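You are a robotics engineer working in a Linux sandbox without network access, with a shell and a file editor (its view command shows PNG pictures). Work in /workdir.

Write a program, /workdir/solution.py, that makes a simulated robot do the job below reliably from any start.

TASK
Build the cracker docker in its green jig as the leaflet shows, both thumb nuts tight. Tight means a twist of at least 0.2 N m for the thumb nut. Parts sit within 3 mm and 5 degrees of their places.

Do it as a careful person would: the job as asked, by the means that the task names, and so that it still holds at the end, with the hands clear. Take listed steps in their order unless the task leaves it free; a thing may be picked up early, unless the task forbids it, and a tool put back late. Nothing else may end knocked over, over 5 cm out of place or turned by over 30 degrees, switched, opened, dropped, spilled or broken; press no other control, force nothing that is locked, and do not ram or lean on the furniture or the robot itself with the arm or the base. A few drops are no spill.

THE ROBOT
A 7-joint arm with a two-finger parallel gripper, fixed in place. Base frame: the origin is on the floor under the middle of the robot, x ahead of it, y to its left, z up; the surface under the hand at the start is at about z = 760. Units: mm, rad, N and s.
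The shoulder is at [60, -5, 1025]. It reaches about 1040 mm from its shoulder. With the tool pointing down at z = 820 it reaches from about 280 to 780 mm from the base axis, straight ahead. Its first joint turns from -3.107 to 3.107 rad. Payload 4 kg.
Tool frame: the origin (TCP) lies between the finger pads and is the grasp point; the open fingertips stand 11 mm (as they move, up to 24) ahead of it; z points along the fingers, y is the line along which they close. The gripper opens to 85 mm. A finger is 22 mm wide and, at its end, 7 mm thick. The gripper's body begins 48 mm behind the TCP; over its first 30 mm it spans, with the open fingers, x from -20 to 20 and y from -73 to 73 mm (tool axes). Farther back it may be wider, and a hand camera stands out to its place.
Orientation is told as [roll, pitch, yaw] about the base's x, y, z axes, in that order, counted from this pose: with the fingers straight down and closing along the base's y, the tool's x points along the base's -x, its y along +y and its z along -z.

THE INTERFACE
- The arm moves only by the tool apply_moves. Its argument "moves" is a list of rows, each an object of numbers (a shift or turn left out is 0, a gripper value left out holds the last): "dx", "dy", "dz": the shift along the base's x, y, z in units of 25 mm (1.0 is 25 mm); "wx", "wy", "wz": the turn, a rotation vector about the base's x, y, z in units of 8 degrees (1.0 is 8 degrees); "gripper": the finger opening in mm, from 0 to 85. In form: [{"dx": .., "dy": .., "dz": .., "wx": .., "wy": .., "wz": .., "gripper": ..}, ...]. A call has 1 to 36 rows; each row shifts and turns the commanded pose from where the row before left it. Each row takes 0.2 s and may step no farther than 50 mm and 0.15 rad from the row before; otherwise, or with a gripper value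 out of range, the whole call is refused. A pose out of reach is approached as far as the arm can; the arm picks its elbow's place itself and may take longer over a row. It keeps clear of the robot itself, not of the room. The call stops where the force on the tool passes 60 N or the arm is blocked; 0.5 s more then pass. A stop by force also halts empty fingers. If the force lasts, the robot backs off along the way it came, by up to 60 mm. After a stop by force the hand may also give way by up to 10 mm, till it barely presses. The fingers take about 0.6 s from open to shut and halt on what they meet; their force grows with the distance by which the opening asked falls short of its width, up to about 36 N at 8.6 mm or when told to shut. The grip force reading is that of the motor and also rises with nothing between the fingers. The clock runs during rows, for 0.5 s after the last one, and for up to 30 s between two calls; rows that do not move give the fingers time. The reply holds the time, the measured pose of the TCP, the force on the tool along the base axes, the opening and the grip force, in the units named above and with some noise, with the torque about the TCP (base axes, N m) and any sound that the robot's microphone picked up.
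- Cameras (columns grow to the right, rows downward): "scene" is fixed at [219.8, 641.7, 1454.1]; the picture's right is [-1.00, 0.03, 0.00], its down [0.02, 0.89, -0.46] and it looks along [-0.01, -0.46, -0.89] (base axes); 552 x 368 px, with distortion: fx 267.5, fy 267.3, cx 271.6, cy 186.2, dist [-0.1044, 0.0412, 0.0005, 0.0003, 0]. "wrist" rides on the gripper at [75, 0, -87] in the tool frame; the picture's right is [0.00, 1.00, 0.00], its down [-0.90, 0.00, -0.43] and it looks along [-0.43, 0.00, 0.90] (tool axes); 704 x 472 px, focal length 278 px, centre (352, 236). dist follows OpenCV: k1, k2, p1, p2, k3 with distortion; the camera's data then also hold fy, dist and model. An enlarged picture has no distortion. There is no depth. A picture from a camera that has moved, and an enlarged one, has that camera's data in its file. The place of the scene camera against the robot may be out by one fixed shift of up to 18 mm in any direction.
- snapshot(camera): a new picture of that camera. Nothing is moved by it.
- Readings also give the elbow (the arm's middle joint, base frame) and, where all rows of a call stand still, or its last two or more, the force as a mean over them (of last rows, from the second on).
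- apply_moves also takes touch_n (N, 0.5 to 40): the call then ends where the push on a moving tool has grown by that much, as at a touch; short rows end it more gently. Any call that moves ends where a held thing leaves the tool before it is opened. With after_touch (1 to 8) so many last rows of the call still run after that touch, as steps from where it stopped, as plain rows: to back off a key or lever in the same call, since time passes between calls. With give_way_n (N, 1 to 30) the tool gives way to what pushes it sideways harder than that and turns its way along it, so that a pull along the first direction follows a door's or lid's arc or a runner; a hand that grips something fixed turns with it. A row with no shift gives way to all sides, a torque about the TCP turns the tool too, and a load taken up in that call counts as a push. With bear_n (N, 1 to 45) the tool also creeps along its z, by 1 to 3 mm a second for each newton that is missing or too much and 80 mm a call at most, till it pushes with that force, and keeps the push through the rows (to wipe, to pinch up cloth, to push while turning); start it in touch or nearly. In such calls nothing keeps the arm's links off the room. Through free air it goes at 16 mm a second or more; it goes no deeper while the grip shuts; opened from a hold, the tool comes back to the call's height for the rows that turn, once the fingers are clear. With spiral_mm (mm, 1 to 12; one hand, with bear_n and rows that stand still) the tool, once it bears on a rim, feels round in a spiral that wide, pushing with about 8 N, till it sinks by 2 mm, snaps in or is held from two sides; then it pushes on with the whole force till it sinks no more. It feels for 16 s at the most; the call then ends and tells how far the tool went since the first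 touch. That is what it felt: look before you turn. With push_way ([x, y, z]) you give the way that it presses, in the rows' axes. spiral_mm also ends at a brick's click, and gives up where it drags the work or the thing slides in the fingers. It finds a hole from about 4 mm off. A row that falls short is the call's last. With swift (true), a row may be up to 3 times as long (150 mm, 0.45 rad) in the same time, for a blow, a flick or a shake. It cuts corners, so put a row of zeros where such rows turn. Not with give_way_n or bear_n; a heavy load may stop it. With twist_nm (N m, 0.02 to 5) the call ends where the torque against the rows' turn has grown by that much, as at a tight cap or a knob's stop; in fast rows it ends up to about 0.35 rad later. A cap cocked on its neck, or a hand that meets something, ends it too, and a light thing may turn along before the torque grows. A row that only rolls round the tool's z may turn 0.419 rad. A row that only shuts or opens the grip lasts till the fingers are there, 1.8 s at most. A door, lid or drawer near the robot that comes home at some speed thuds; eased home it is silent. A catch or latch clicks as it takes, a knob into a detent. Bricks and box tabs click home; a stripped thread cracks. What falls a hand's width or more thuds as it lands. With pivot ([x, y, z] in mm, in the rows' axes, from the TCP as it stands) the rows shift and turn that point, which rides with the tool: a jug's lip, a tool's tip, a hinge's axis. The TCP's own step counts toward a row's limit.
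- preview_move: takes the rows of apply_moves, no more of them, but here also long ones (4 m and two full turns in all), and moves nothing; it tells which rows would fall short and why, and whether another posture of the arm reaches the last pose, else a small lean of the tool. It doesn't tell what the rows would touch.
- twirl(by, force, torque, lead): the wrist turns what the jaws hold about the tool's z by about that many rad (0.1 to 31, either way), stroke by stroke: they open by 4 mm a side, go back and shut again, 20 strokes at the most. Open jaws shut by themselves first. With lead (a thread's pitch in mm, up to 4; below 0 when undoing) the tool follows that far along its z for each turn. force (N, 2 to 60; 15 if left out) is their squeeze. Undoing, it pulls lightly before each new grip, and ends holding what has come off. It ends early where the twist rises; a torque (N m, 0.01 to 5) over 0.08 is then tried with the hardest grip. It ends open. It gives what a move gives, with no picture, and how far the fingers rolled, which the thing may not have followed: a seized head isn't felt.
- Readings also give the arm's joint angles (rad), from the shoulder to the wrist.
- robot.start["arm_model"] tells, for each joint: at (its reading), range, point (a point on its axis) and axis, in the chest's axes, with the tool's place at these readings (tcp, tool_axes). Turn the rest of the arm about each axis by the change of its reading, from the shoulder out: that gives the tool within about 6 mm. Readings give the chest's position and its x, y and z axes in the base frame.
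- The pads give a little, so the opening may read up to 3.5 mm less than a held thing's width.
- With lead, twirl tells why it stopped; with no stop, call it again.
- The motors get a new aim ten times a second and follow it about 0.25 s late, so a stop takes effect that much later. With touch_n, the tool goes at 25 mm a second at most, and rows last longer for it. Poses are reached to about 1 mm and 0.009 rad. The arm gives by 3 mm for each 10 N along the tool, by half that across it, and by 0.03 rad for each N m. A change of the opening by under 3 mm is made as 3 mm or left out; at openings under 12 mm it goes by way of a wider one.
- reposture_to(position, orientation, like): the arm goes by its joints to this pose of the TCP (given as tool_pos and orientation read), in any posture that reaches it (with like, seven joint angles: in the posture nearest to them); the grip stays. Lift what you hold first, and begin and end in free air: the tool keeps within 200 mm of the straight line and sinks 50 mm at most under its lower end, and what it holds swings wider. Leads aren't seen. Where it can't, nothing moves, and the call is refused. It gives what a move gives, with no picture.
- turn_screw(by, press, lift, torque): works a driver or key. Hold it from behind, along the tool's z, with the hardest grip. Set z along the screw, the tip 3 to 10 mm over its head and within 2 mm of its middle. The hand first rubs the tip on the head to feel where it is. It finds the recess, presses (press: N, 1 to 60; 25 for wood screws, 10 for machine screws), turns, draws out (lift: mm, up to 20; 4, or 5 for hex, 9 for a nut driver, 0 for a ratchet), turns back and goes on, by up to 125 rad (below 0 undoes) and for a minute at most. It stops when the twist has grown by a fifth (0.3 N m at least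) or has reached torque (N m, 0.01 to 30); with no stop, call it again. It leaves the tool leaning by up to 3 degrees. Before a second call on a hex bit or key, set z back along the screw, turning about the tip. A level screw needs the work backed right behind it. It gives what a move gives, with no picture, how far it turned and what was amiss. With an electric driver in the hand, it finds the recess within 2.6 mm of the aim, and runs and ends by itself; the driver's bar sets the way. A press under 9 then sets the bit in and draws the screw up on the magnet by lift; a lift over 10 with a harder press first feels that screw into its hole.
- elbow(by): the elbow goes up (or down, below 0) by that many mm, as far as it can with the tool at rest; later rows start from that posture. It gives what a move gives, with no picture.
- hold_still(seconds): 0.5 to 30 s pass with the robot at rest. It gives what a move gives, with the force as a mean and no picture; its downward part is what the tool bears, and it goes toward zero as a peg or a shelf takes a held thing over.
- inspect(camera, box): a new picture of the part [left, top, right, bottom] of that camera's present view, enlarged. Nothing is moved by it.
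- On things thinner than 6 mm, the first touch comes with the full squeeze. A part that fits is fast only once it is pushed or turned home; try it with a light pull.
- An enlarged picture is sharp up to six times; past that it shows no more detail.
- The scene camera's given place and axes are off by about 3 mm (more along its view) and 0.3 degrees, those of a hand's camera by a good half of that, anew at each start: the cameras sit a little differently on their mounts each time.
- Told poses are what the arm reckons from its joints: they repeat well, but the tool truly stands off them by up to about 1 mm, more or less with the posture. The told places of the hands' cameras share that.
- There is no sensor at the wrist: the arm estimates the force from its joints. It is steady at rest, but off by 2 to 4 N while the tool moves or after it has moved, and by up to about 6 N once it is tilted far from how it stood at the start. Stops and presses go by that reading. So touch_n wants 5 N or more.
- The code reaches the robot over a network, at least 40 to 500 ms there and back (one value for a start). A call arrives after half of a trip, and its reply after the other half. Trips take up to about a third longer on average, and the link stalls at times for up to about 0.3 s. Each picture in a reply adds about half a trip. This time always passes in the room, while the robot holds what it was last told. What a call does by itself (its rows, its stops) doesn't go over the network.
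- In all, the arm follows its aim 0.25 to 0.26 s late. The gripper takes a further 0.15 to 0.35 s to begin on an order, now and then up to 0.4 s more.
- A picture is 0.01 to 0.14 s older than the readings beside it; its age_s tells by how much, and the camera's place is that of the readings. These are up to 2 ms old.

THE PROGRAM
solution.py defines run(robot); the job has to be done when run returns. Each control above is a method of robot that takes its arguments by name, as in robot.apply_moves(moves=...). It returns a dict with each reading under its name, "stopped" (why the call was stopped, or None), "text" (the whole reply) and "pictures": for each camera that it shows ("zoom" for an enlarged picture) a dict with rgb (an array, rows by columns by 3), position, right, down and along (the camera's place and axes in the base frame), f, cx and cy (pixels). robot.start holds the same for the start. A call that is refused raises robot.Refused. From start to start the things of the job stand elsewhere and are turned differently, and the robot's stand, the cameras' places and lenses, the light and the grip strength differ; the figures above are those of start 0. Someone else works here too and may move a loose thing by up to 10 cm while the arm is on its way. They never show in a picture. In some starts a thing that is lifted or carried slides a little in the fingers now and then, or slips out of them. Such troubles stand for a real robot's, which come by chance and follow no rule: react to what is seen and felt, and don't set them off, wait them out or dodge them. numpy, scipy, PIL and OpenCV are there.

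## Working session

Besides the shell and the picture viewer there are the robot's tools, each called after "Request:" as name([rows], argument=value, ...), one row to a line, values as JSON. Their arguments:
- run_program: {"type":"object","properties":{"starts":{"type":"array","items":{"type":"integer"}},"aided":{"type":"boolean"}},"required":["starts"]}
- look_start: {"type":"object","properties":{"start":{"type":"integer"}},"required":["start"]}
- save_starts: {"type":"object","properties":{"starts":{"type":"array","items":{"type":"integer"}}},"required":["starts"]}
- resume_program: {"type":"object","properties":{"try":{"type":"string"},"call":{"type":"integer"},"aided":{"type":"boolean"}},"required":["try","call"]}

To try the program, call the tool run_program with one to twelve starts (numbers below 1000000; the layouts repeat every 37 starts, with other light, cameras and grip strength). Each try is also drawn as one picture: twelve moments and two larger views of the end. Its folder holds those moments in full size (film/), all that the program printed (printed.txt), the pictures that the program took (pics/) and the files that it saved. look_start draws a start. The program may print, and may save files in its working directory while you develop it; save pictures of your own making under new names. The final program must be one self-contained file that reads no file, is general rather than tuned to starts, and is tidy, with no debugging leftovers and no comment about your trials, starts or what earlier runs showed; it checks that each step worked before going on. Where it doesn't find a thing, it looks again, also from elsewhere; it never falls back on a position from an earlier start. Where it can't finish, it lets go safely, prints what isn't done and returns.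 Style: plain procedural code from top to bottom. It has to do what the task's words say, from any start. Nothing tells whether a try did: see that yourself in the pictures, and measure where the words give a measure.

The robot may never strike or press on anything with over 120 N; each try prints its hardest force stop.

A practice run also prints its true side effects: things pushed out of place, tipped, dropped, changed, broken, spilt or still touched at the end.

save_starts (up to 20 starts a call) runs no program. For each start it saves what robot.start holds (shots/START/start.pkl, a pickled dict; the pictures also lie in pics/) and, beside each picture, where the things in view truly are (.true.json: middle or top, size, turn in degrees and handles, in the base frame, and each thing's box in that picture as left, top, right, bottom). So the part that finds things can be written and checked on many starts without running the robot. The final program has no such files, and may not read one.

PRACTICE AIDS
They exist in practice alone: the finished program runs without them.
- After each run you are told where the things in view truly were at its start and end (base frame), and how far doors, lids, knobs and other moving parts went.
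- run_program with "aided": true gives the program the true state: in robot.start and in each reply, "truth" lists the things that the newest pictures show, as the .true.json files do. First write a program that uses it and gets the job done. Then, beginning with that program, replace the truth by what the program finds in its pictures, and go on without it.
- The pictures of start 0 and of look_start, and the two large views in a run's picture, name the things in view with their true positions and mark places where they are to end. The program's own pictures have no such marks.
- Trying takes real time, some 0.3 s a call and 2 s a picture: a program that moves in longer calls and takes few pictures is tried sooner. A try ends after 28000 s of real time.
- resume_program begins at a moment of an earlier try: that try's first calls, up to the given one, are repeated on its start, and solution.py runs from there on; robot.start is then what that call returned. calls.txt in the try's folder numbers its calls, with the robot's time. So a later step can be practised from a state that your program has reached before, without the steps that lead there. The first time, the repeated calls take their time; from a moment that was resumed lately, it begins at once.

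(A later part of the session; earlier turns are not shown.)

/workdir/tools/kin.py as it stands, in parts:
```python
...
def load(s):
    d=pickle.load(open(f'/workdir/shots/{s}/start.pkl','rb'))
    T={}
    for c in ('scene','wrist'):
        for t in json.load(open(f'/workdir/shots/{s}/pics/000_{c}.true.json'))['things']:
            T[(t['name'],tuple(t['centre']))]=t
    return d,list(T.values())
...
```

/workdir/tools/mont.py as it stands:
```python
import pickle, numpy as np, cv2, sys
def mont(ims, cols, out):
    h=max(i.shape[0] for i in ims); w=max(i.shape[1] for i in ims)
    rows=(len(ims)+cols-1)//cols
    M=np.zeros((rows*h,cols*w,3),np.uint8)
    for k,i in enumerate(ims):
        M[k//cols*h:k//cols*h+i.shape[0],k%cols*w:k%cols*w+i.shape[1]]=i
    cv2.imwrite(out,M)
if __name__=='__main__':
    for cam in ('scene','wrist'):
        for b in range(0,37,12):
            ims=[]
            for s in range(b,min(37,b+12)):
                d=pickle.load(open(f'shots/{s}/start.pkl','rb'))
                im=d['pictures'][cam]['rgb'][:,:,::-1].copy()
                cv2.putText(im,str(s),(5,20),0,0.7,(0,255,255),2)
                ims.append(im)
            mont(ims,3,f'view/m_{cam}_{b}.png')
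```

```bash
cd /workdir && ls && cat src/1_vision.py
```

```text
pics
runs
shots
solution.py
src
start0
tools
view
"""Builds the cracker docker in its jig, guided by the wrist camera. Units: mm, rad, N."""
import cv2
import numpy as np
from scipy.spatial.transform import Rotation

UP = np.array([0.0, 0.0, 1.0])
TABLE = 760.0


# ---------------------------------------------------------------- geometry

def level(angle):
    return np.array([np.cos(angle), np.sin(angle), 0.0])


def spin(angle):
    return Rotation.from_rotvec(angle * UP).as_matrix()


def yaw_of(axes):
    return np.arctan2(axes[1, 0], axes[0, 0])


def lean_of(axes):
    return np.arccos(min(1.0, axes[2, 2]))


def wrap(angle):
    return (angle + np.pi) % (2 * np.pi) - np.pi


def apart(a, b):
    return np.hypot(a[0] - b[0], a[1] - b[1])


# ---------------------------------------------------------------- edge models
# A model is a table of edge points: x, y, z and the edge's direction, in the part's own axes.
# Its origin is the middle of the top face, or of the hole that takes the rod.

def ring(radius, z=0.0, x=0.0, count=None):
    a = np.linspace(0, 2 * np.pi, count or int(max(24, 2.5 * radius)), endpoint=False)
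    return np.c_[x + radius * np.cos(a), radius * np.sin(a), z + 0 * a, -np.sin(a), np.cos(a), 0 * a]


def line(a, b, gap=2.5, trim=0.0):
    a, b = np.array(a, float), np.array(b, float)
    length = np.linalg.norm(b - a)
    way = (b - a) / length
    steps = np.linspace(trim, length - trim, max(3, int((length - 2 * trim) / gap) + 1))
    return np.c_[a + steps[:, None] * way, np.tile(way, (len(steps), 1))]


def trapezium(half_length, half_back, half_front, z=0.0, x=0.0, gap=2.5, trim=1.0):
    corners = [(x - half_length, -half_back, z), (x + half_length, -half_front, z),
               (x + half_length, half_front, z), (x - half_length, half_back, z)]
    return np.vstack([line(corners[i], corners[(i + 1) % 4], gap, trim) for i in range(4)])


def mirrored(a, b, gap=2.5):
    flip = np.array([1, -1, 1])
    return np.vstack([line(a, b, gap), line(a * flip, b * flip, gap)])


CHEEK = trapezium(50, 23, 13.7, -0.4, -3, trim=4)
EDGES = {
    "jig": np.vstack([trapezium(85, 50, 50, -0.8, gap=5, trim=8), trapezium(52.6, 26, 15.8, 0, -3, trim=2)]),
    "frame": CHEEK,
    "guide wheel": np.vstack([ring(27.9, -2.8), ring(12.6, -0.4), ring(6.45, -0.7, count=36)]),
    "fluted wheel": np.vstack([ring(26.5, -3.4), ring(12.6, -0.4), ring(6.45, -0.7, count=36)]),
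    "pin drum": np.vstack([ring(21.3, -0.3), ring(6.45, -0.7, count=40)]),
    "sleeve": np.vstack([ring(10.8, -0.2, count=40), ring(8.4, -0.2, count=40)]),
    "handle": np.vstack([trapezium(14.7, 14.7, 14.7, -0.2, gap=2), trapezium(6.3, 6.3, 6.3, -0.3, gap=1.2),
                         mirrored((22, 9.6, -15), (86, 14.7, -15), 4), mirrored((92, 14.9, -15), (107, 14.9, -15), 4)]),
    "cheek plate": np.vstack([CHEEK, ring(4.7, -0.3, -30), ring(4.7, -0.3, 30)]),
    "thumb nut": np.vstack([ring(12.9, -0.3, count=48), ring(4.4, -0.4, count=32)]),
    "stud": ring(3.0, count=32),
}
ROUND = ("guide wheel", "fluted wheel", "pin drum", "sleeve", "thumb nut", "stud")


# ---------------------------------------------------------------- pictures

def project(pic, points):
    rays = np.asarray(points, float) - pic["position"]
    depth = np.maximum(rays @ pic["along"], 1.0)
    return np.stack([pic["cx"] + pic["f"] * (rays @ pic["right"]) / depth,
                     pic["cy"] + pic["f"] * (rays @ pic["down"]) / depth], -1)


def pixel_size(pic, point):
    return max(1.0, (point - pic["position"]) @ pic["along"]) / pic["f"]


def sample(image, pixels):
    pixels = np.float32(pixels) - 0.5
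    return cv2.remap(image, pixels[..., 0], pixels[..., 1], cv2.INTER_LINEAR, borderMode=cv2.BORDER_REPLICATE)


def in_view(pic, pixels, margin=2):
    rows, columns = pic["rgb"].shape[:2]
    return (pixels > margin).all(-1) & (pixels < (columns - margin, rows - margin)).all(-1)


def blurred(pic, sigma):
    return cv2.GaussianBlur(np.float32(pic["rgb"]), (0, 0), sigma)


def edge_ways(pic, middle, half, cell):
    """Lays the picture on the level plane through middle; gives each cell's edge direction, doubled."""
    steps = np.arange(-half, half + 1) * cell
    grid = middle + np.stack([*np.meshgrid(steps, steps), np.zeros((len(steps),) * 2)], -1)
    pixels = project(pic, grid)
    flat = sample(blurred(pic, max(0.5, 0.6 * cell / pixel_size(pic, middle))), pixels)
    gx, gy = (cv2.Sobel(flat, cv2.CV_32F, *way, scale=0.125) for way in ((1, 0), (0, 1)))
    xx, yy, xy = (gx * gx).mean(2), (gy * gy).mean(2), (gx * gy).mean(2)
    weight = np.float32(in_view(pic, pixels)) / (xx + yy + (1.5 + 0.02 * flat.mean(2)) ** 2)
    return cv2.merge([(xx - yy) * weight, 2 * xy * weight])


def search(pic, edges, middle, radius, cell, yaws=(0.0,), count=1):
    """Best matches of a model that lies level at middle's height: a list of (score, position, yaw)."""
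    eye = pic["position"] - middle
    inner, outer = int(radius / cell) + 1, int(np.linalg.norm(edges[:, :3], axis=1).max() * 1.15 / cell) + 3
    ways = edge_ways(pic, middle, inner + outer, cell)
    scores = []
    for yaw in yaws:
        points, tangents = edges[:, :3] @ spin(yaw).T, edges[:, 3:] @ spin(yaw).T
        points = eye + (points - eye) * (eye[2] / (eye[2] - points[:, 2:]))
        cells = np.clip(np.rint(points[:, :2] / cell).astype(int) + outer, 0, 2 * outer)
        doubled = 2 * np.arctan2(tangents[:, 1], tangents[:, 0])
        stencil = np.zeros((2 * outer + 1, 2 * outer + 1, 2), np.float32)
        np.add.at(stencil, (cells[:, 1], cells[:, 0]), -np.c_[np.cos(doubled), np.sin(doubled)] / len(edges))
        scores.append(cv2.matchTemplate(ways, cv2.GaussianBlur(stencil, (0, 0), 0.6), cv2.TM_CCORR))
    best, best_yaw = np.max(scores, 0), np.argmax(scores, 0)
    found = []
    for _ in range(count):
        row, column = np.unravel_index(best.argmax(), best.shape)
        found.append((float(best[row, column]), middle + cell * np.array([column - inner, row - inner, 0]),
                      yaws[best_yaw[row, column]]))
        cv2.circle(best, (int(column), int(row)), int(10 / cell), -1, -1)
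    return found


def fit(pic, edges, position, axes, slack, start=None, span=1.5):
    """Pulls a model onto the picture's edges. slack: how far (mm, mm, mm, rad, rad, rad) it may be expected
    to lie from position and axes. Gives the share of the edges that were met, the position and the axes."""
    size = pixel_size(pic, position)
    image = blurred(pic, max(0.7, 0.1 / size))
    change = np.zeros(6) if start is None else np.r_[start - position, 0, 0, 0]
    narrow = max(0.45 / size, 1.6)
    for width in np.geomspace(max(span / size, 3), narrow * 1.3, 6):
        turned = Rotation.from_rotvec(change[3:]).as_matrix() @ axes
        arms = edges[:, :3] @ turned.T
        points = position + change[:3] + arms
        pixels = project(pic, points)
        along = project(pic, points + 0.1 * edges[:, 3:] @ turned.T) - pixels
        normals = along[:, ::-1] * (1, -1) / (np.linalg.norm(along, axis=1, keepdims=True) + 1e-9)
        steps = np.linspace(-1.2 * width, 1.2 * width, 41)
        profiles = sample(image, pixels[:, None] + steps[:, None] * normals[:, None])
        slopes = np.sqrt((np.gradient(profiles, steps, axis=1) ** 2).mean(2))
        peaks = np.zeros_like(slopes)
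        peaks[:, 1:-1] = slopes[:, 1:-1] * (slopes[:, 1:-1] >= np.maximum(slopes[:, :-2], slopes[:, 2:]))
        best = (np.sqrt(peaks) * np.exp(-0.5 * (steps / width) ** 2)).argmax(1)
        strength = peaks[np.arange(len(best)), best] / (0.8 + 0.008 * profiles.mean((1, 2)))
        sure = strength ** 2 / (1 + strength ** 2) * in_view(pic, pixels)
        shifts = np.stack([((project(pic, points + 0.1 * way) - pixels) * normals).sum(1) * 10 for way in np.eye(3)], 1)
        jacobian = np.c_[shifts, np.cross(arms, shifts)]
        stiffness = (4 * max(0.15 / size, 0.4) / np.asarray(slack, float)) ** 2
        step = np.zeros(6)
        for _ in range(4):
            misses = steps[best] - jacobian @ step
            weights = sure / (1 + (misses / (0.4 * width)) ** 2) ** 2
            step = np.linalg.solve(jacobian.T @ (jacobian * weights[:, None]) + np.diag(stiffness),
                                   jacobian.T @ (weights * steps[best]) - stiffness * change)
        change += step
    share = float((sure * (np.abs(misses) < narrow)).mean())
    return share, position + change[:3], Rotation.from_rotvec(change[3:]).as_matrix() @ axes


def colour(pic, points):
    """The middling red, green and blue at these points."""
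    return np.median(sample(pic["rgb"], project(pic, points)[None])[0], 0) + 1.0
```

```bash
cd /workdir && cat tools/base.py tools/kin.py tools/ev0.py tools/mz.py; ls tools runs
```

```text
import numpy as np, cv2
from scipy.spatial.transform import Rotation as Rot
R0=np.diag([-1.,1.,-1.])
D=np.radians
S={}
def hand(h,t=0.):
    return Rot.from_euler('ZY',[h,-t]).as_matrix()@np.diag([1.,-1,-1])
def note(r):
    S['mp']=np.array(r['tool_pos'],float); S['mR']=Rot.from_euler('xyz',r['orientation']).as_matrix()@R0; S['r']=r
    return r
def sync():
    S['p']=S['mp'].copy(); S['R']=S['mR'].copy()
    y=S['R'][:,1]; h=np.arctan2(y[0],-y[1]); S['h']+=(h-S['h']+np.pi)%(2*np.pi)-np.pi
    S['t']=np.arctan2(S['R'][2,0],-S['R'][2,2])
def init(robot):
    note(robot.start); S['g']=85.; S['h']=np.pi; S['t']=0.; sync()
def go(robot,p=None,h=None,t=None,g=None,step=40.,still=1,tag='',**kw):
    p=S['p'].copy() if p is None else np.array(p,float); h=S['h'] if h is None else h; t=S['t'] if t is None else t
    if g is not None: S['g']=g
    n=max(1,int(np.ceil(np.linalg.norm(p-S['p'])/step)),int(np.ceil((np.hypot(h-S['h'],t-S['t'])+0.01)/.13)))
    rows=[];Rp=S['R']
    for k in range(1,n+1):
        Rk=hand(S['h']+(h-S['h'])*k/n,S['t']+(t-S['t'])*k/n)
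        w=Rot.from_matrix(Rk@Rp.T).as_rotvec(); Rp=Rk
        rows.append(dict(zip(('dx','dy','dz','wx','wy','wz'),[float(v) for v in np.r_[(p-S['p'])/n/25,np.degrees(w)/8]]),gripper=S['g']))
    rows+=[{'gripper':S['g']}]*still
    while rows:
        r=note(robot.apply_moves(moves=rows[:36],**kw)); rows=rows[36:]
        if r['stopped']: break
    S['h']=h;S['t']=t;S['p']=p;S['R']=Rp
    snd=[l for l in r['text'].split('\n') if 'sound' in l or 'heard' in l]
    if tag or r['stopped'] or snd or np.linalg.norm(S['mp']-p)>2:
        print(r['t'],tag,np.round(p,1),round(np.degrees(h)),round(np.degrees(t)),'err',np.round(S['mp']-p,1),'F',r['contact_force'],'op',r['opening'],r['grasp_force'],r['stopped'] or '',snd or '')
    if r['stopped'] or np.linalg.norm(S['mp']-p)>5: sync()
    return r
def proj(pic,P):
    d=np.asarray(P,float)-pic['position']
    z=d@pic['along']
    return np.stack([pic['cx']+pic['f']*(d@pic['right'])/z,pic['cy']+pic['f']*(d@pic['down'])/z],-1)
def cam_now():
    R=S['mR']; 
    return dict(position=S['mp']+R@[75,0,-87],right=R@[0,1,0],down=R@[-.9041,0,-.4273],along=R@[-.4273,0,.9041],f=278.2,cx=352,cy=236)
def zoom(robot,P,half):
    c=cam_now(); u,v=proj(c,P); d=(np.array(P)-c['position'])@c['along']
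    h=min(236,max(39.5,half*278.2/d)); w=h*704/472
    u=np.clip(u,w,704-w); v=np.clip(v,h,472-h)
    r=robot.inspect(camera='wrist',box=[float(u-w),float(v-h),float(u+w),float(v+h)]); S['truth']=r.get('truth')
    return r['pictures']['zoom']
def tr(name,near):
    T=S['truth']['things'] if isinstance(S['truth'],dict) else S['truth']
    T=[t for t in T if t['name']==name]
    if not T: print('   none',name); return
    t=min(T,key=lambda t:np.linalg.norm(np.array(t['centre'])-near)); print('   truth',name,t['centre'],t['yaw'],t['tilt'])
import numpy as np, pickle, json
from scipy.spatial.transform import Rotation as Rot
R0=np.diag([-1.,1.,-1.])
def rot(roll=0,pitch=0,yaw=0):
    return Rot.from_euler('xyz',[roll,pitch,yaw]).as_matrix()@R0
def load(s):
    d=pickle.load(open(f'/workdir/shots/{s}/start.pkl','rb'))
    T={}
    for c in ('scene','wrist'):
        for t in json.load(open(f'/workdir/shots/{s}/pics/000_{c}.true.json'))['things']:
            T[(t['name'],tuple(t['centre']))]=t
    return d,list(T.values())
def fk(d,q):
    m=d['arm_model']; R=np.eye(3); t=np.zeros(3); pts=[];axs=[]
    for i in range(7):
        a=np.array(m['axis'][i]); a/=np.linalg.norm(a); p=np.array(m['point'][i])
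        pts.append(R@p+t); axs.append(R@a)
        Q=Rot.from_rotvec(a*(q[i]-m['at'][i])).as_matrix()
        t=t+R@(p-Q@p); R=R@Q
    c=np.array(d['chest position'])
    return R@m['tcp']+t+c, R@np.array(m['tool_axes']).T, np.array(pts)+c, np.array(axs)
if __name__=='__main__':
    d,T=load(0)
    p,R,pts,axs=fk(d,np.zeros(7)); np.set_printoptions(precision=3,suppress=True)
    print(p);print(R);print(pts);print(axs)
    for s in range(37):
        d,T=load(s)
        sh=np.array([60,0])
        o={}
        for t in T:
            c=np.array(t['centre'][:2])-sh
            o.setdefault(''.join(w[0] for w in t['name'].split()),[]).append((np.hypot(*c),np.degrees(np.arctan2(c[1],c[0]))))
        print(s,d['chest position'],np.round(d['arm_model']['point'][1]),d['joint angles'],' '.join('%s %d-%d'%(k,min(a for a,b in v),max(a for a,b in v)) if len(v)>1 else '%s %d@%d'%(k,*v[0]) for k,v in o.items()))
import sys,time; sys.path.insert(0,'/workdir/tools')
exec(open('/workdir/src/1_vision.py').read())
from kin import load
NAME={'docker jig':'jig','docker frame':'frame','spacer sleeve':'sleeve','docker handle':'handle'}
TOP={'jig':20,'frame':10,'guide wheel':23,'fluted wheel':23,'pin drum':24,'sleeve':54,'handle':34,'cheek plate':19,'thumb nut':19}
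def truths(T):
    out=[]
    for t in T:
        k=NAME.get(t['name'],t['name']); y=np.radians(t['yaw']); p=np.array([*t['centre'][:2],TABLE+TOP[k]])
        p+=level(y)*{'frame':3,'cheek plate':3,'handle':-52}.get(k,0)
        out.append((k,p,y))
        if k=='thumb nut' and sum(q['name']=='thumb nut' for q in T)==1 : out.append((k,p+70*level(y),y))
    return out
if __name__=='__main__':
    res={k:([],[]) for k in TOP}; t0=time.time()
    for s in range(37):
        d,T=load(s); pic=d['pictures']['wrist']; TR=truths(T)
        if s<6: print(np.round(np.diag([-1,1,-1])@(pic['position']-d['tool_pos']),1),pic['along'])
        for k in TOP:
            mid=pic['position']+np.array([100,0,0]); mid[2]=TABLE+TOP[k]
            cell=1.2 if k in ROUND else 2.0
            F=search(pic,EDGES[k],mid,350,cell,(0.,) if k in ROUND else np.radians(np.arange(0,360,5)),8)
            for sc,p,y in F:
                m=[(apart(p,q),abs(wrap(y-yy))) for kk,q,yy in TR if kk==k]
                ok=any(a<8 and (k in ROUND or b<.2) for a,b in m)
                other=[kk for kk,q,yy in TR if apart(p,q)<15]
                res[k][0 if ok else 1].append((round(sc,2),s,*other) if not ok else round(sc,2))
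    print(time.time()-t0)
    for k,(a,b) in res.items(): print(k,len(a),np.percentile(a,[0,10,25,50,100]),'false',sorted(b,reverse=True)[:6],'clutter',[x for x in sorted(b,reverse=True) if len(x)==2][:3])
import sys,glob,cv2,numpy as np,os
sys.path.insert(0,'tools')
from mont import mont
# usage: mz.py out cols scale files...
out,cols,sc=sys.argv[1],int(sys.argv[2]),float(sys.argv[3])
ims=[]
for f in sys.argv[4:]:
    im=cv2.resize(cv2.imread(f),None,fx=sc,fy=sc,interpolation=cv2.INTER_AREA)
    cv2.putText(im,os.path.basename(f)[:-4],(5,18),0,0.55,(0,255,255),2); ims.append(im)
mont(ims,cols,out)
runs:
002_start1
004_start0
005_start0
006_start0
007_start0
008_start0
009_start0
010_start0
011_start0
012_start0
013_start0

tools:
base.py
ev0.py
kin.py
mont.py
mz.py
ortho.py
stitch.py
summ.py
```

View /workdir/start0/pics/000_scene.png

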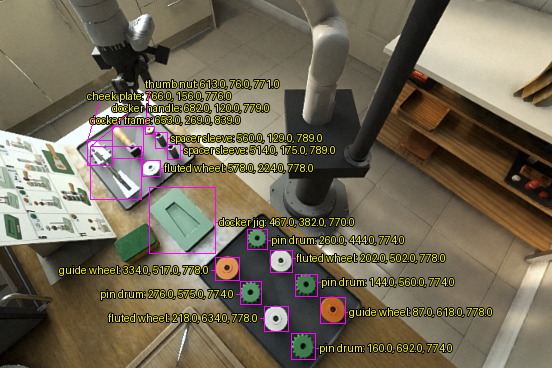

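```bash
cd /workdir && ls runs/008_start0/pics runs/010_start0/pics runs/011_start0/pics | grep png | tr '\n' ' '; ls runs/010_start0 view; cat runs/010_start0/solution.py 2>/dev/null | tail -90; python - <<'E'
import sys; sys.path.insert(0,'tools')
from kin import load
for a in (37,1001,77777,500005):
    for s in (a,a%37):
        d,T=load(s)
        print(s,d['tool_pos'],d['chest position'],sorted((t['name'],t['centre'],t['yaw']) for t in T if t['name'] in('docker jig','docker frame','cheek plate')))
E
```

```text
000_scene.png 000_wrist.png 005_zoom.png 008_zoom.png 012_zoom.png 015_zoom.png 019_zoom.png 022_zoom.png 027_zoom.png 031_zoom.png 035_zoom.png 038_zoom.png 042_zoom.png 000_scene.png 000_wrist.png 008_zoom.png 010_zoom.png 017_zoom.png 019_zoom.png 023_zoom.png 029_zoom.png 031_zoom.png 038_zoom.png 041_zoom.png 044_zoom.png 050_zoom.png 053_zoom.png 060_zoom.png 063_zoom.png 067_zoom.png 073_zoom.png 075_zoom.png 082_zoom.png 085_zoom.png 089_zoom.png 108_zoom.png 124_zoom.png 130_zoom.png 146_zoom.png 152_zoom.png 170_zoom.png 188_zoom.png 203_zoom.png 209_zoom.png 215_zoom.png 217_zoom.png 225_zoom.png 227_zoom.png 231_zoom.png 234_zoom.png 240_zoom.png 242_zoom.png 250_zoom.png 252_zoom.png 256_zoom.png 259_zoom.png 274_zoom.png 279_zoom.png 286_zoom.png 288_zoom.png 295_zoom.png 297_zoom.png 301_zoom.png 304_zoom.png 310_zoom.png 312_zoom.png 320_zoom.png 322_zoom.png 325_zoom.png 328_zoom.png 330_zoom.png 336_zoom.png 338_zoom.png 345_zoom.png 347_zoom.png 350_zoom.png 353_zoom.png 355_zoom.png runs/010_start0:
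calls.txt
film
film.png
pics
printed.txt
solution.py

view:
a.png
b.png
leaflet.png
leaflet2.png
m_scene_0.png
m_scene_12.png
m_scene_24.png
m_scene_36.png
m_wrist_0.png
m_wrist_12.png
m_wrist_24.png
m_wrist_36.png
import numpy as np, cv2
from scipy.spatial.transform import Rotation as Rot
R0=np.diag([-1.,1.,-1.])
D=np.radians
S={}
def hand(h,t=0.):
    return Rot.from_euler('ZY',[h,-t]).as_matrix()@np.diag([1.,-1,-1])
def note(r):
    S['mp']=np.array(r['tool_pos'],float); S['mR']=Rot.from_euler('xyz',r['orientation']).as_matrix()@R0; S['r']=r
    return r
def sync():
    S['p']=S['mp'].copy(); S['R']=S['mR'].copy()
    y=S['R'][:,1]; h=np.arctan2(y[0],-y[1]); S['h']+=(h-S['h']+np.pi)%(2*np.pi)-np.pi
    S['t']=np.arctan2(S['R'][2,0],-S['R'][2,2])
def init(robot):
    note(robot.start); S['g']=85.; S['h']=np.pi; S['t']=0.; sync()
def go(robot,p=None,h=None,t=None,g=None,step=40.,still=1,tag='',**kw):
    p=S['p'].copy() if p is None else np.array(p,float); h=S['h'] if h is None else h; t=S['t'] if t is None else t
    if g is not None: S['g']=g
    n=max(1,int(np.ceil(np.linalg.norm(p-S['p'])/step)),int(np.ceil((np.hypot(h-S['h'],t-S['t'])+0.01)/.13)))
    rows=[];Rp=S['R']
    for k in range(1,n+1):
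        Rk=hand(S['h']+(h-S['h'])*k/n,S['t']+(t-S['t'])*k/n)
        w=Rot.from_matrix(Rk@Rp.T).as_rotvec(); Rp=Rk
        rows.append(dict(zip(('dx','dy','dz','wx','wy','wz'),[float(v) for v in np.r_[(p-S['p'])/n/25,np.degrees(w)/8]]),gripper=S['g']))
    rows+=[{'gripper':S['g']}]*still
    while rows:
        r=note(robot.apply_moves(moves=rows[:36],**kw)); rows=rows[36:]
        if r['stopped']: break
    S['h']=h;S['t']=t;S['p']=p;S['R']=Rp
    snd=[l for l in r['text'].split('\n') if 'sound' in l or 'heard' in l]
    if tag or r['stopped'] or snd or np.linalg.norm(S['mp']-p)>2:
        print(r['t'],tag,np.round(p,1),round(np.degrees(h)),round(np.degrees(t)),'err',np.round(S['mp']-p,1),'F',r['contact_force'],'op',r['opening'],r['grasp_force'],r['stopped'] or '',snd or '')
    if r['stopped'] or np.linalg.norm(S['mp']-p)>5: sync()
    return r
def proj(pic,P):
    d=np.asarray(P,float)-pic['position']
    z=d@pic['along']
    return np.stack([pic['cx']+pic['f']*(d@pic['right'])/z,pic['cy']+pic['f']*(d@pic['down'])/z],-1)
def cam_now():
    R=S['mR']; 
    return dict(position=S['mp']+R@[75,0,-87],right=R@[0,1,0],down=R@[-.9041,0,-.4273],along=R@[-.4273,0,.9041],f=278.2,cx=352,cy=236)
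def zoom(robot,P,half):
    c=cam_now(); u,v=proj(c,P); d=(np.array(P)-c['position'])@c['along']
    h=min(236,max(39.5,half*278.2/d)); w=h*704/472
    u=np.clip(u,w,704-w); v=np.clip(v,h,472-h)
    r=robot.inspect(camera='wrist',box=[float(u-w),float(v-h),float(u+w),float(v+h)]); S['truth']=r.get('truth')
    return r['pictures']['zoom']
def tr(name,near):
    T=S['truth']['things'] if isinstance(S['truth'],dict) else S['truth']
    T=[t for t in T if t['name']==name]
    if not T: print('   none',name); return
    t=min(T,key=lambda t:np.linalg.norm(np.array(t['centre'])-near)); print('   truth',name,t['centre'],t['yaw'],t['tilt'])
def run(robot):
    init(robot)
    u=np.array([1,-1,0])/2**.5; Z=np.array([0,0,1.]); J=np.array([467,382,0.])
    def at(G,g,h,t): return np.array(G,float)-g*hand(h,t)[:,2]
    def pick(name,G,g,h,t,w,half,lift):
        p=at(G,g,h,t)
        go(robot,[*S['p'][:2],max(S['p'][2],960)],still=0)
        go(robot,[*p[:2],960],h,t,g=w,still=0)
        go(robot,p+45*Z)
        go(robot,p,step=10,touch_n=8,tag='down')
        zoom(robot,G,half)
        go(robot,g=0,still=2,tag='shut')
        zoom(robot,G,half)
        go(robot,p+20*Z,step=10,tag='lift')
        go(robot,p+lift*Z,still=0)
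    def put(name,G,g,h,t,z0,w,half):
        p=at(G,g,h,t); q=at([*G[:2],z0],g,h,t)
        go(robot,[*S['p'][:2],max(S['p'][2],q[2]+15)],still=0)
        go(robot,q+15*Z,h,t)
        go(robot,q,step=6,tag='over')
        zoom(robot,[*G[:2],z0],half); tr(name,[*G[:2],z0])
        go(robot,p,step=5,touch_n=8,tag='in')
        zoom(robot,G,half); tr(name,G)
        go(robot,g=w,still=2,tag='open')
        go(robot,q+20*Z,step=20,touch_n=10,tag='up')
        zoom(robot,[*G[:2],z0],half); tr(name,G)
    go(robot,[519,157,1000],D(45),D(12))
    pick('docker frame',np.array([653,269,885])+2.75*u,3,D(45),D(12),85,60,40)
    put('docker frame',J-.25*u+890*Z,3,D(45),D(12),910,85,60)
    A=J-30*u
    for k,(name,G,w,zf) in enumerate([('guide wheel',[334,517,778],70,808),('pin drum',[260,444,776],64,808),('fluted wheel',[202,502,778],68,812)]):
        pick(name,G,11,D(45),D(30),w,40,40)
        put(name,A+zf*Z,11,D(-10),D(30),940,w-4,40)
37 [364.0, 281.3, 1044.7] [-0.1, -0.0, 1024.8] [('cheek plate', [766.0, 156.0, 776.0], -45.0), ('docker frame', [653.0, 269.0, 839.0], -45.0), ('docker jig', [467.0, 382.0, 770.0], -45.0)]
0 [519.4, 156.8, 1004.7] [0.2, 0.0, 1024.7] [('cheek plate', [766.0, 156.0, 776.0], -45.0), ('docker frame', [653.0, 269.0, 839.0], -45.0), ('docker jig', [467.0, 382.0, 770.0], -45.0)]
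1001 [98.0, 363.2, 1097.8] [0.1, -0.0, 1024.8] [('cheek plate', [802.0, 191.0, 776.0], -45.0), ('docker frame', [689.0, 304.0, 839.0], -45.0), ('docker jig', [455.0, 397.0, 770.0], -127.0)]
2 [301.9, 346.5, 1098.2] [0.1, -0.1, 1024.8] [('cheek plate', [802.0, 191.0, 776.0], -45.0), ('docker frame', [689.0, 304.0, 839.0], -45.0), ('docker jig', [455.0, 397.0, 770.0], -127.0)]
77777 [388.3, 246.8, 1112.5] [0.0, 0.1, 1024.8] [('cheek plate', [696.0, 85.0, 776.0], -45.0), ('docker frame', [583.0, 198.0, 839.0], -45.0), ('docker jig', [381.0, 271.0, 770.0], 73.0)]
3 [345.6, 303.7, 1020.0] [-0.1, -0.2, 1024.9] [('cheek plate', [696.0, 85.0, 776.0], -45.0), ('docker frame', [583.0, 198.0, 839.0], -45.0), ('docker jig', [381.0, 271.0, 770.0], 73.0)]
500005 [135.0, 439.2, 1017.8] [0.1, -0.1, 1024.8] [('cheek plate', [734.0, 124.0, 776.0], -44.0), ('docker frame', [619.0, 235.0, 839.0], -44.0), ('docker jig', [431.0, 347.0, 770.0], -45.0)]
24 [511.0, 77.7, 1043.3] [-0.1, -0.2, 1024.8] [('cheek plate', [734.0, 124.0, 776.0], -44.0), ('docker frame', [619.0, 235.0, 839.0], -44.0), ('docker jig', [431.0, 347.0, 770.0], -45.0)]
```

```bash
cd /workdir && python tools/mz.py view/a.png 4 0.55 $(ls runs/010_start0/pics/*zoom.png | head -20) && python tools/mz.py view/b.png 4 0.55 $(ls runs/011_start0/pics/*zoom.png | tail -28); cat runs/010_start0/printed.txt | cut -c1-200 | head -60
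```

```text
7.7  [654.5 266.6 960. ] 45 12 err [-0.  -1.6  1.9] F [0.3, 1.8, -1.6] op 85.3 0.0  
12.0 down [654.5 266.6 887.9] 45 12 err [ 0.9 -0.4  1. ] F [0.9, 1.7, 0.0] op 85.3 0.1  
13.8 shut [654.5 266.6 887.9] 45 12 err [ 0.5 -0.1  1.5] F [2.0, 1.7, -0.1] op 71.6 36.0  
15.1 lift [654.5 266.6 907.9] 45 12 err [ 0.2 -0.3  1.2] F [-0.9, 1.3, -2.6] op 71.6 35.6  
20.0 over [466.4 381.7 912.9] 45 12 err [ 0.7 -0.1  1. ] F [0.1, 2.4, -3.3] op 71.6 36.0  
   truth docker frame [465.0, 384.0, 864.0] -45.0 0
21.9 in [466.4 381.7 892.9] 45 12 err [ 0.3 -0.   6.6] F [0.4, 3.1, -1.3] op 71.6 35.3 stopped in row 5: the force on the tool changed by as much as was asked; the commanded pose now lies on the row's
   truth docker frame [465.0, 384.0, 850.0] -45.0 0
23.2 open [466.7 381.7 899.5] 45 12 err [0.1 0.1 0.2] F [0.7, 2.1, 0.8] op 84.8 0.0  
25.3 up [466.4 381.7 932.9] 45 12 err [ 0.4 -0.3  0.3] F [-0.1, 1.3, -2.2] op 84.8 0.1  
   truth docker frame [465.0, 384.0, 849.0] -45.0 0
32.1 down [330.1 513.1 787.5] 45 30 err [-0.   0.2 -0.2] F [1.4, 1.8, -0.7] op 69.9 0.0  
34.3 shut [330.1 513.1 787.5] 45 30 err [-0.2 -0.  -0.4] F [1.4, 1.8, -0.6] op 56.1 36.0  
35.6 lift [330.1 513.1 807.5] 45 30 err [0.3 0.1 0.1] F [1.9, 1.2, -3.0] op 56.1 35.9  
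41.6 over [440.4 404.2 949.5] -10 30 err [ 0.  -0.1 -0.4] F [2.4, 0.3, -0.3] op 56.1 35.9  
   truth guide wheel [446.0, 404.0, 940.0] -100.0 2
43.8 in [440.4 404.2 817.5] -10 30 err [  0.7   0.5 107.7] F [1.6, 1.5, 2.0] op 56.1 35.8 stopped in row 7: the force on the tool changed by as much as was asked; the commanded pose now lies on the ro
   truth guide wheel [446.0, 405.0, 916.0] -100.0 2
45.1 open [441.1 404.7 925.2] -10 30 err [0.  0.2 0. ] F [1.6, 2.7, 1.5] op 66.4 0.1  
47.8 up [440.4 404.2 969.5] -10 30 err [-0.4 -0.2  0.4] F [1.3, 0.6, -1.2] op 66.4 0.1  
   truth guide wheel [446.0, 403.0, 785.0] -101.0 0
55.1 down [256.1 440.1 785.5] 45 30 err [ 0.3 -0.1  0.1] F [1.0, 0.0, -1.0] op 63.6 0.0  
56.8 shut [256.1 440.1 785.5] 45 30 err [-0.  -0.1  2.5] F [1.3, 1.5, 5.1] op 48.7 35.8  
58.1 lift [256.1 440.1 805.5] 45 30 err [-0.  -0.6 -0. ] F [0.7, 1.9, -1.6] op 48.7 35.3  
65.6 over [440.4 404.2 949.5] -10 30 err [-0.6 -0.3 -0. ] F [1.6, 0.6, 0.6] op 48.7 35.3  
   truth pin drum [446.0, 404.0, 936.0] -100.0 0
71.9 in [440.4 404.2 817.5] -10 30 err [-0.6 -0.7 -1. ] F [0.5, 1.9, 0.5] op 48.7 35.4  
   truth pin drum [446.0, 404.0, 803.0] -100.0 0
73.7 open [440.4 404.2 817.5] -10 30 err [-0.6 -0.6 -0.7] F [0.5, 1.9, 0.6] op 60.1 0.0  
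80.5 up [440.4 404.2 969.5] -10 30 err [-0.9 -0.7 -0.3] F [1.0, 0.3, -1.3] op 60.1 0.0  
   truth pin drum [446.0, 403.0, 800.0] -102.0 0
88.0 down [198.1 498.1 787.5] 45 30 err [-0.3 -0.8 -0.4] F [0.5, 3.0, -0.5] op 68.0 0.1  
89.7 shut [198.1 498.1 787.5] 45 30 err [-0.2 -0.9 -0.3] F [0.7, 3.2, -0.5] op 54.0 35.4  
91.1 lift [198.1 498.1 807.5] 45 30 err [-0.7 -1.  -0.3] F [0.7, 1.0, -1.7] op 54.0 35.2  
98.5 over [440.4 404.2 949.5] -10 30 err [-1.2 -0.3 -1.2] F [2.0, 0.1, 0.9] op 54.0 35.9  
   truth fluted wheel [446.0, 404.0, 939.0] -100.0 1
104.7 in [440.4 404.2 821.5] -10 30 err [-0.7 -0.8  2.5] F [0.5, 1.4, 6.2] op 54.0 35.6  
   truth fluted wheel [447.0, 403.0, 815.0] -100.0 1
106.7 open [440.4 404.2 821.5] -10 30 err [-0.7 -0.8  2.6] F [1.7, 2.5, 0.8] op 64.5 0.0  
113.4 up [440.4 404.2 969.5] -10 30 err [-1.2 -0.5 -0.3] F [1.3, -0.6, -1.8] op 64.5 0.1  
   truth fluted wheel [446.0, 403.0, 815.0] -99.0 0
```

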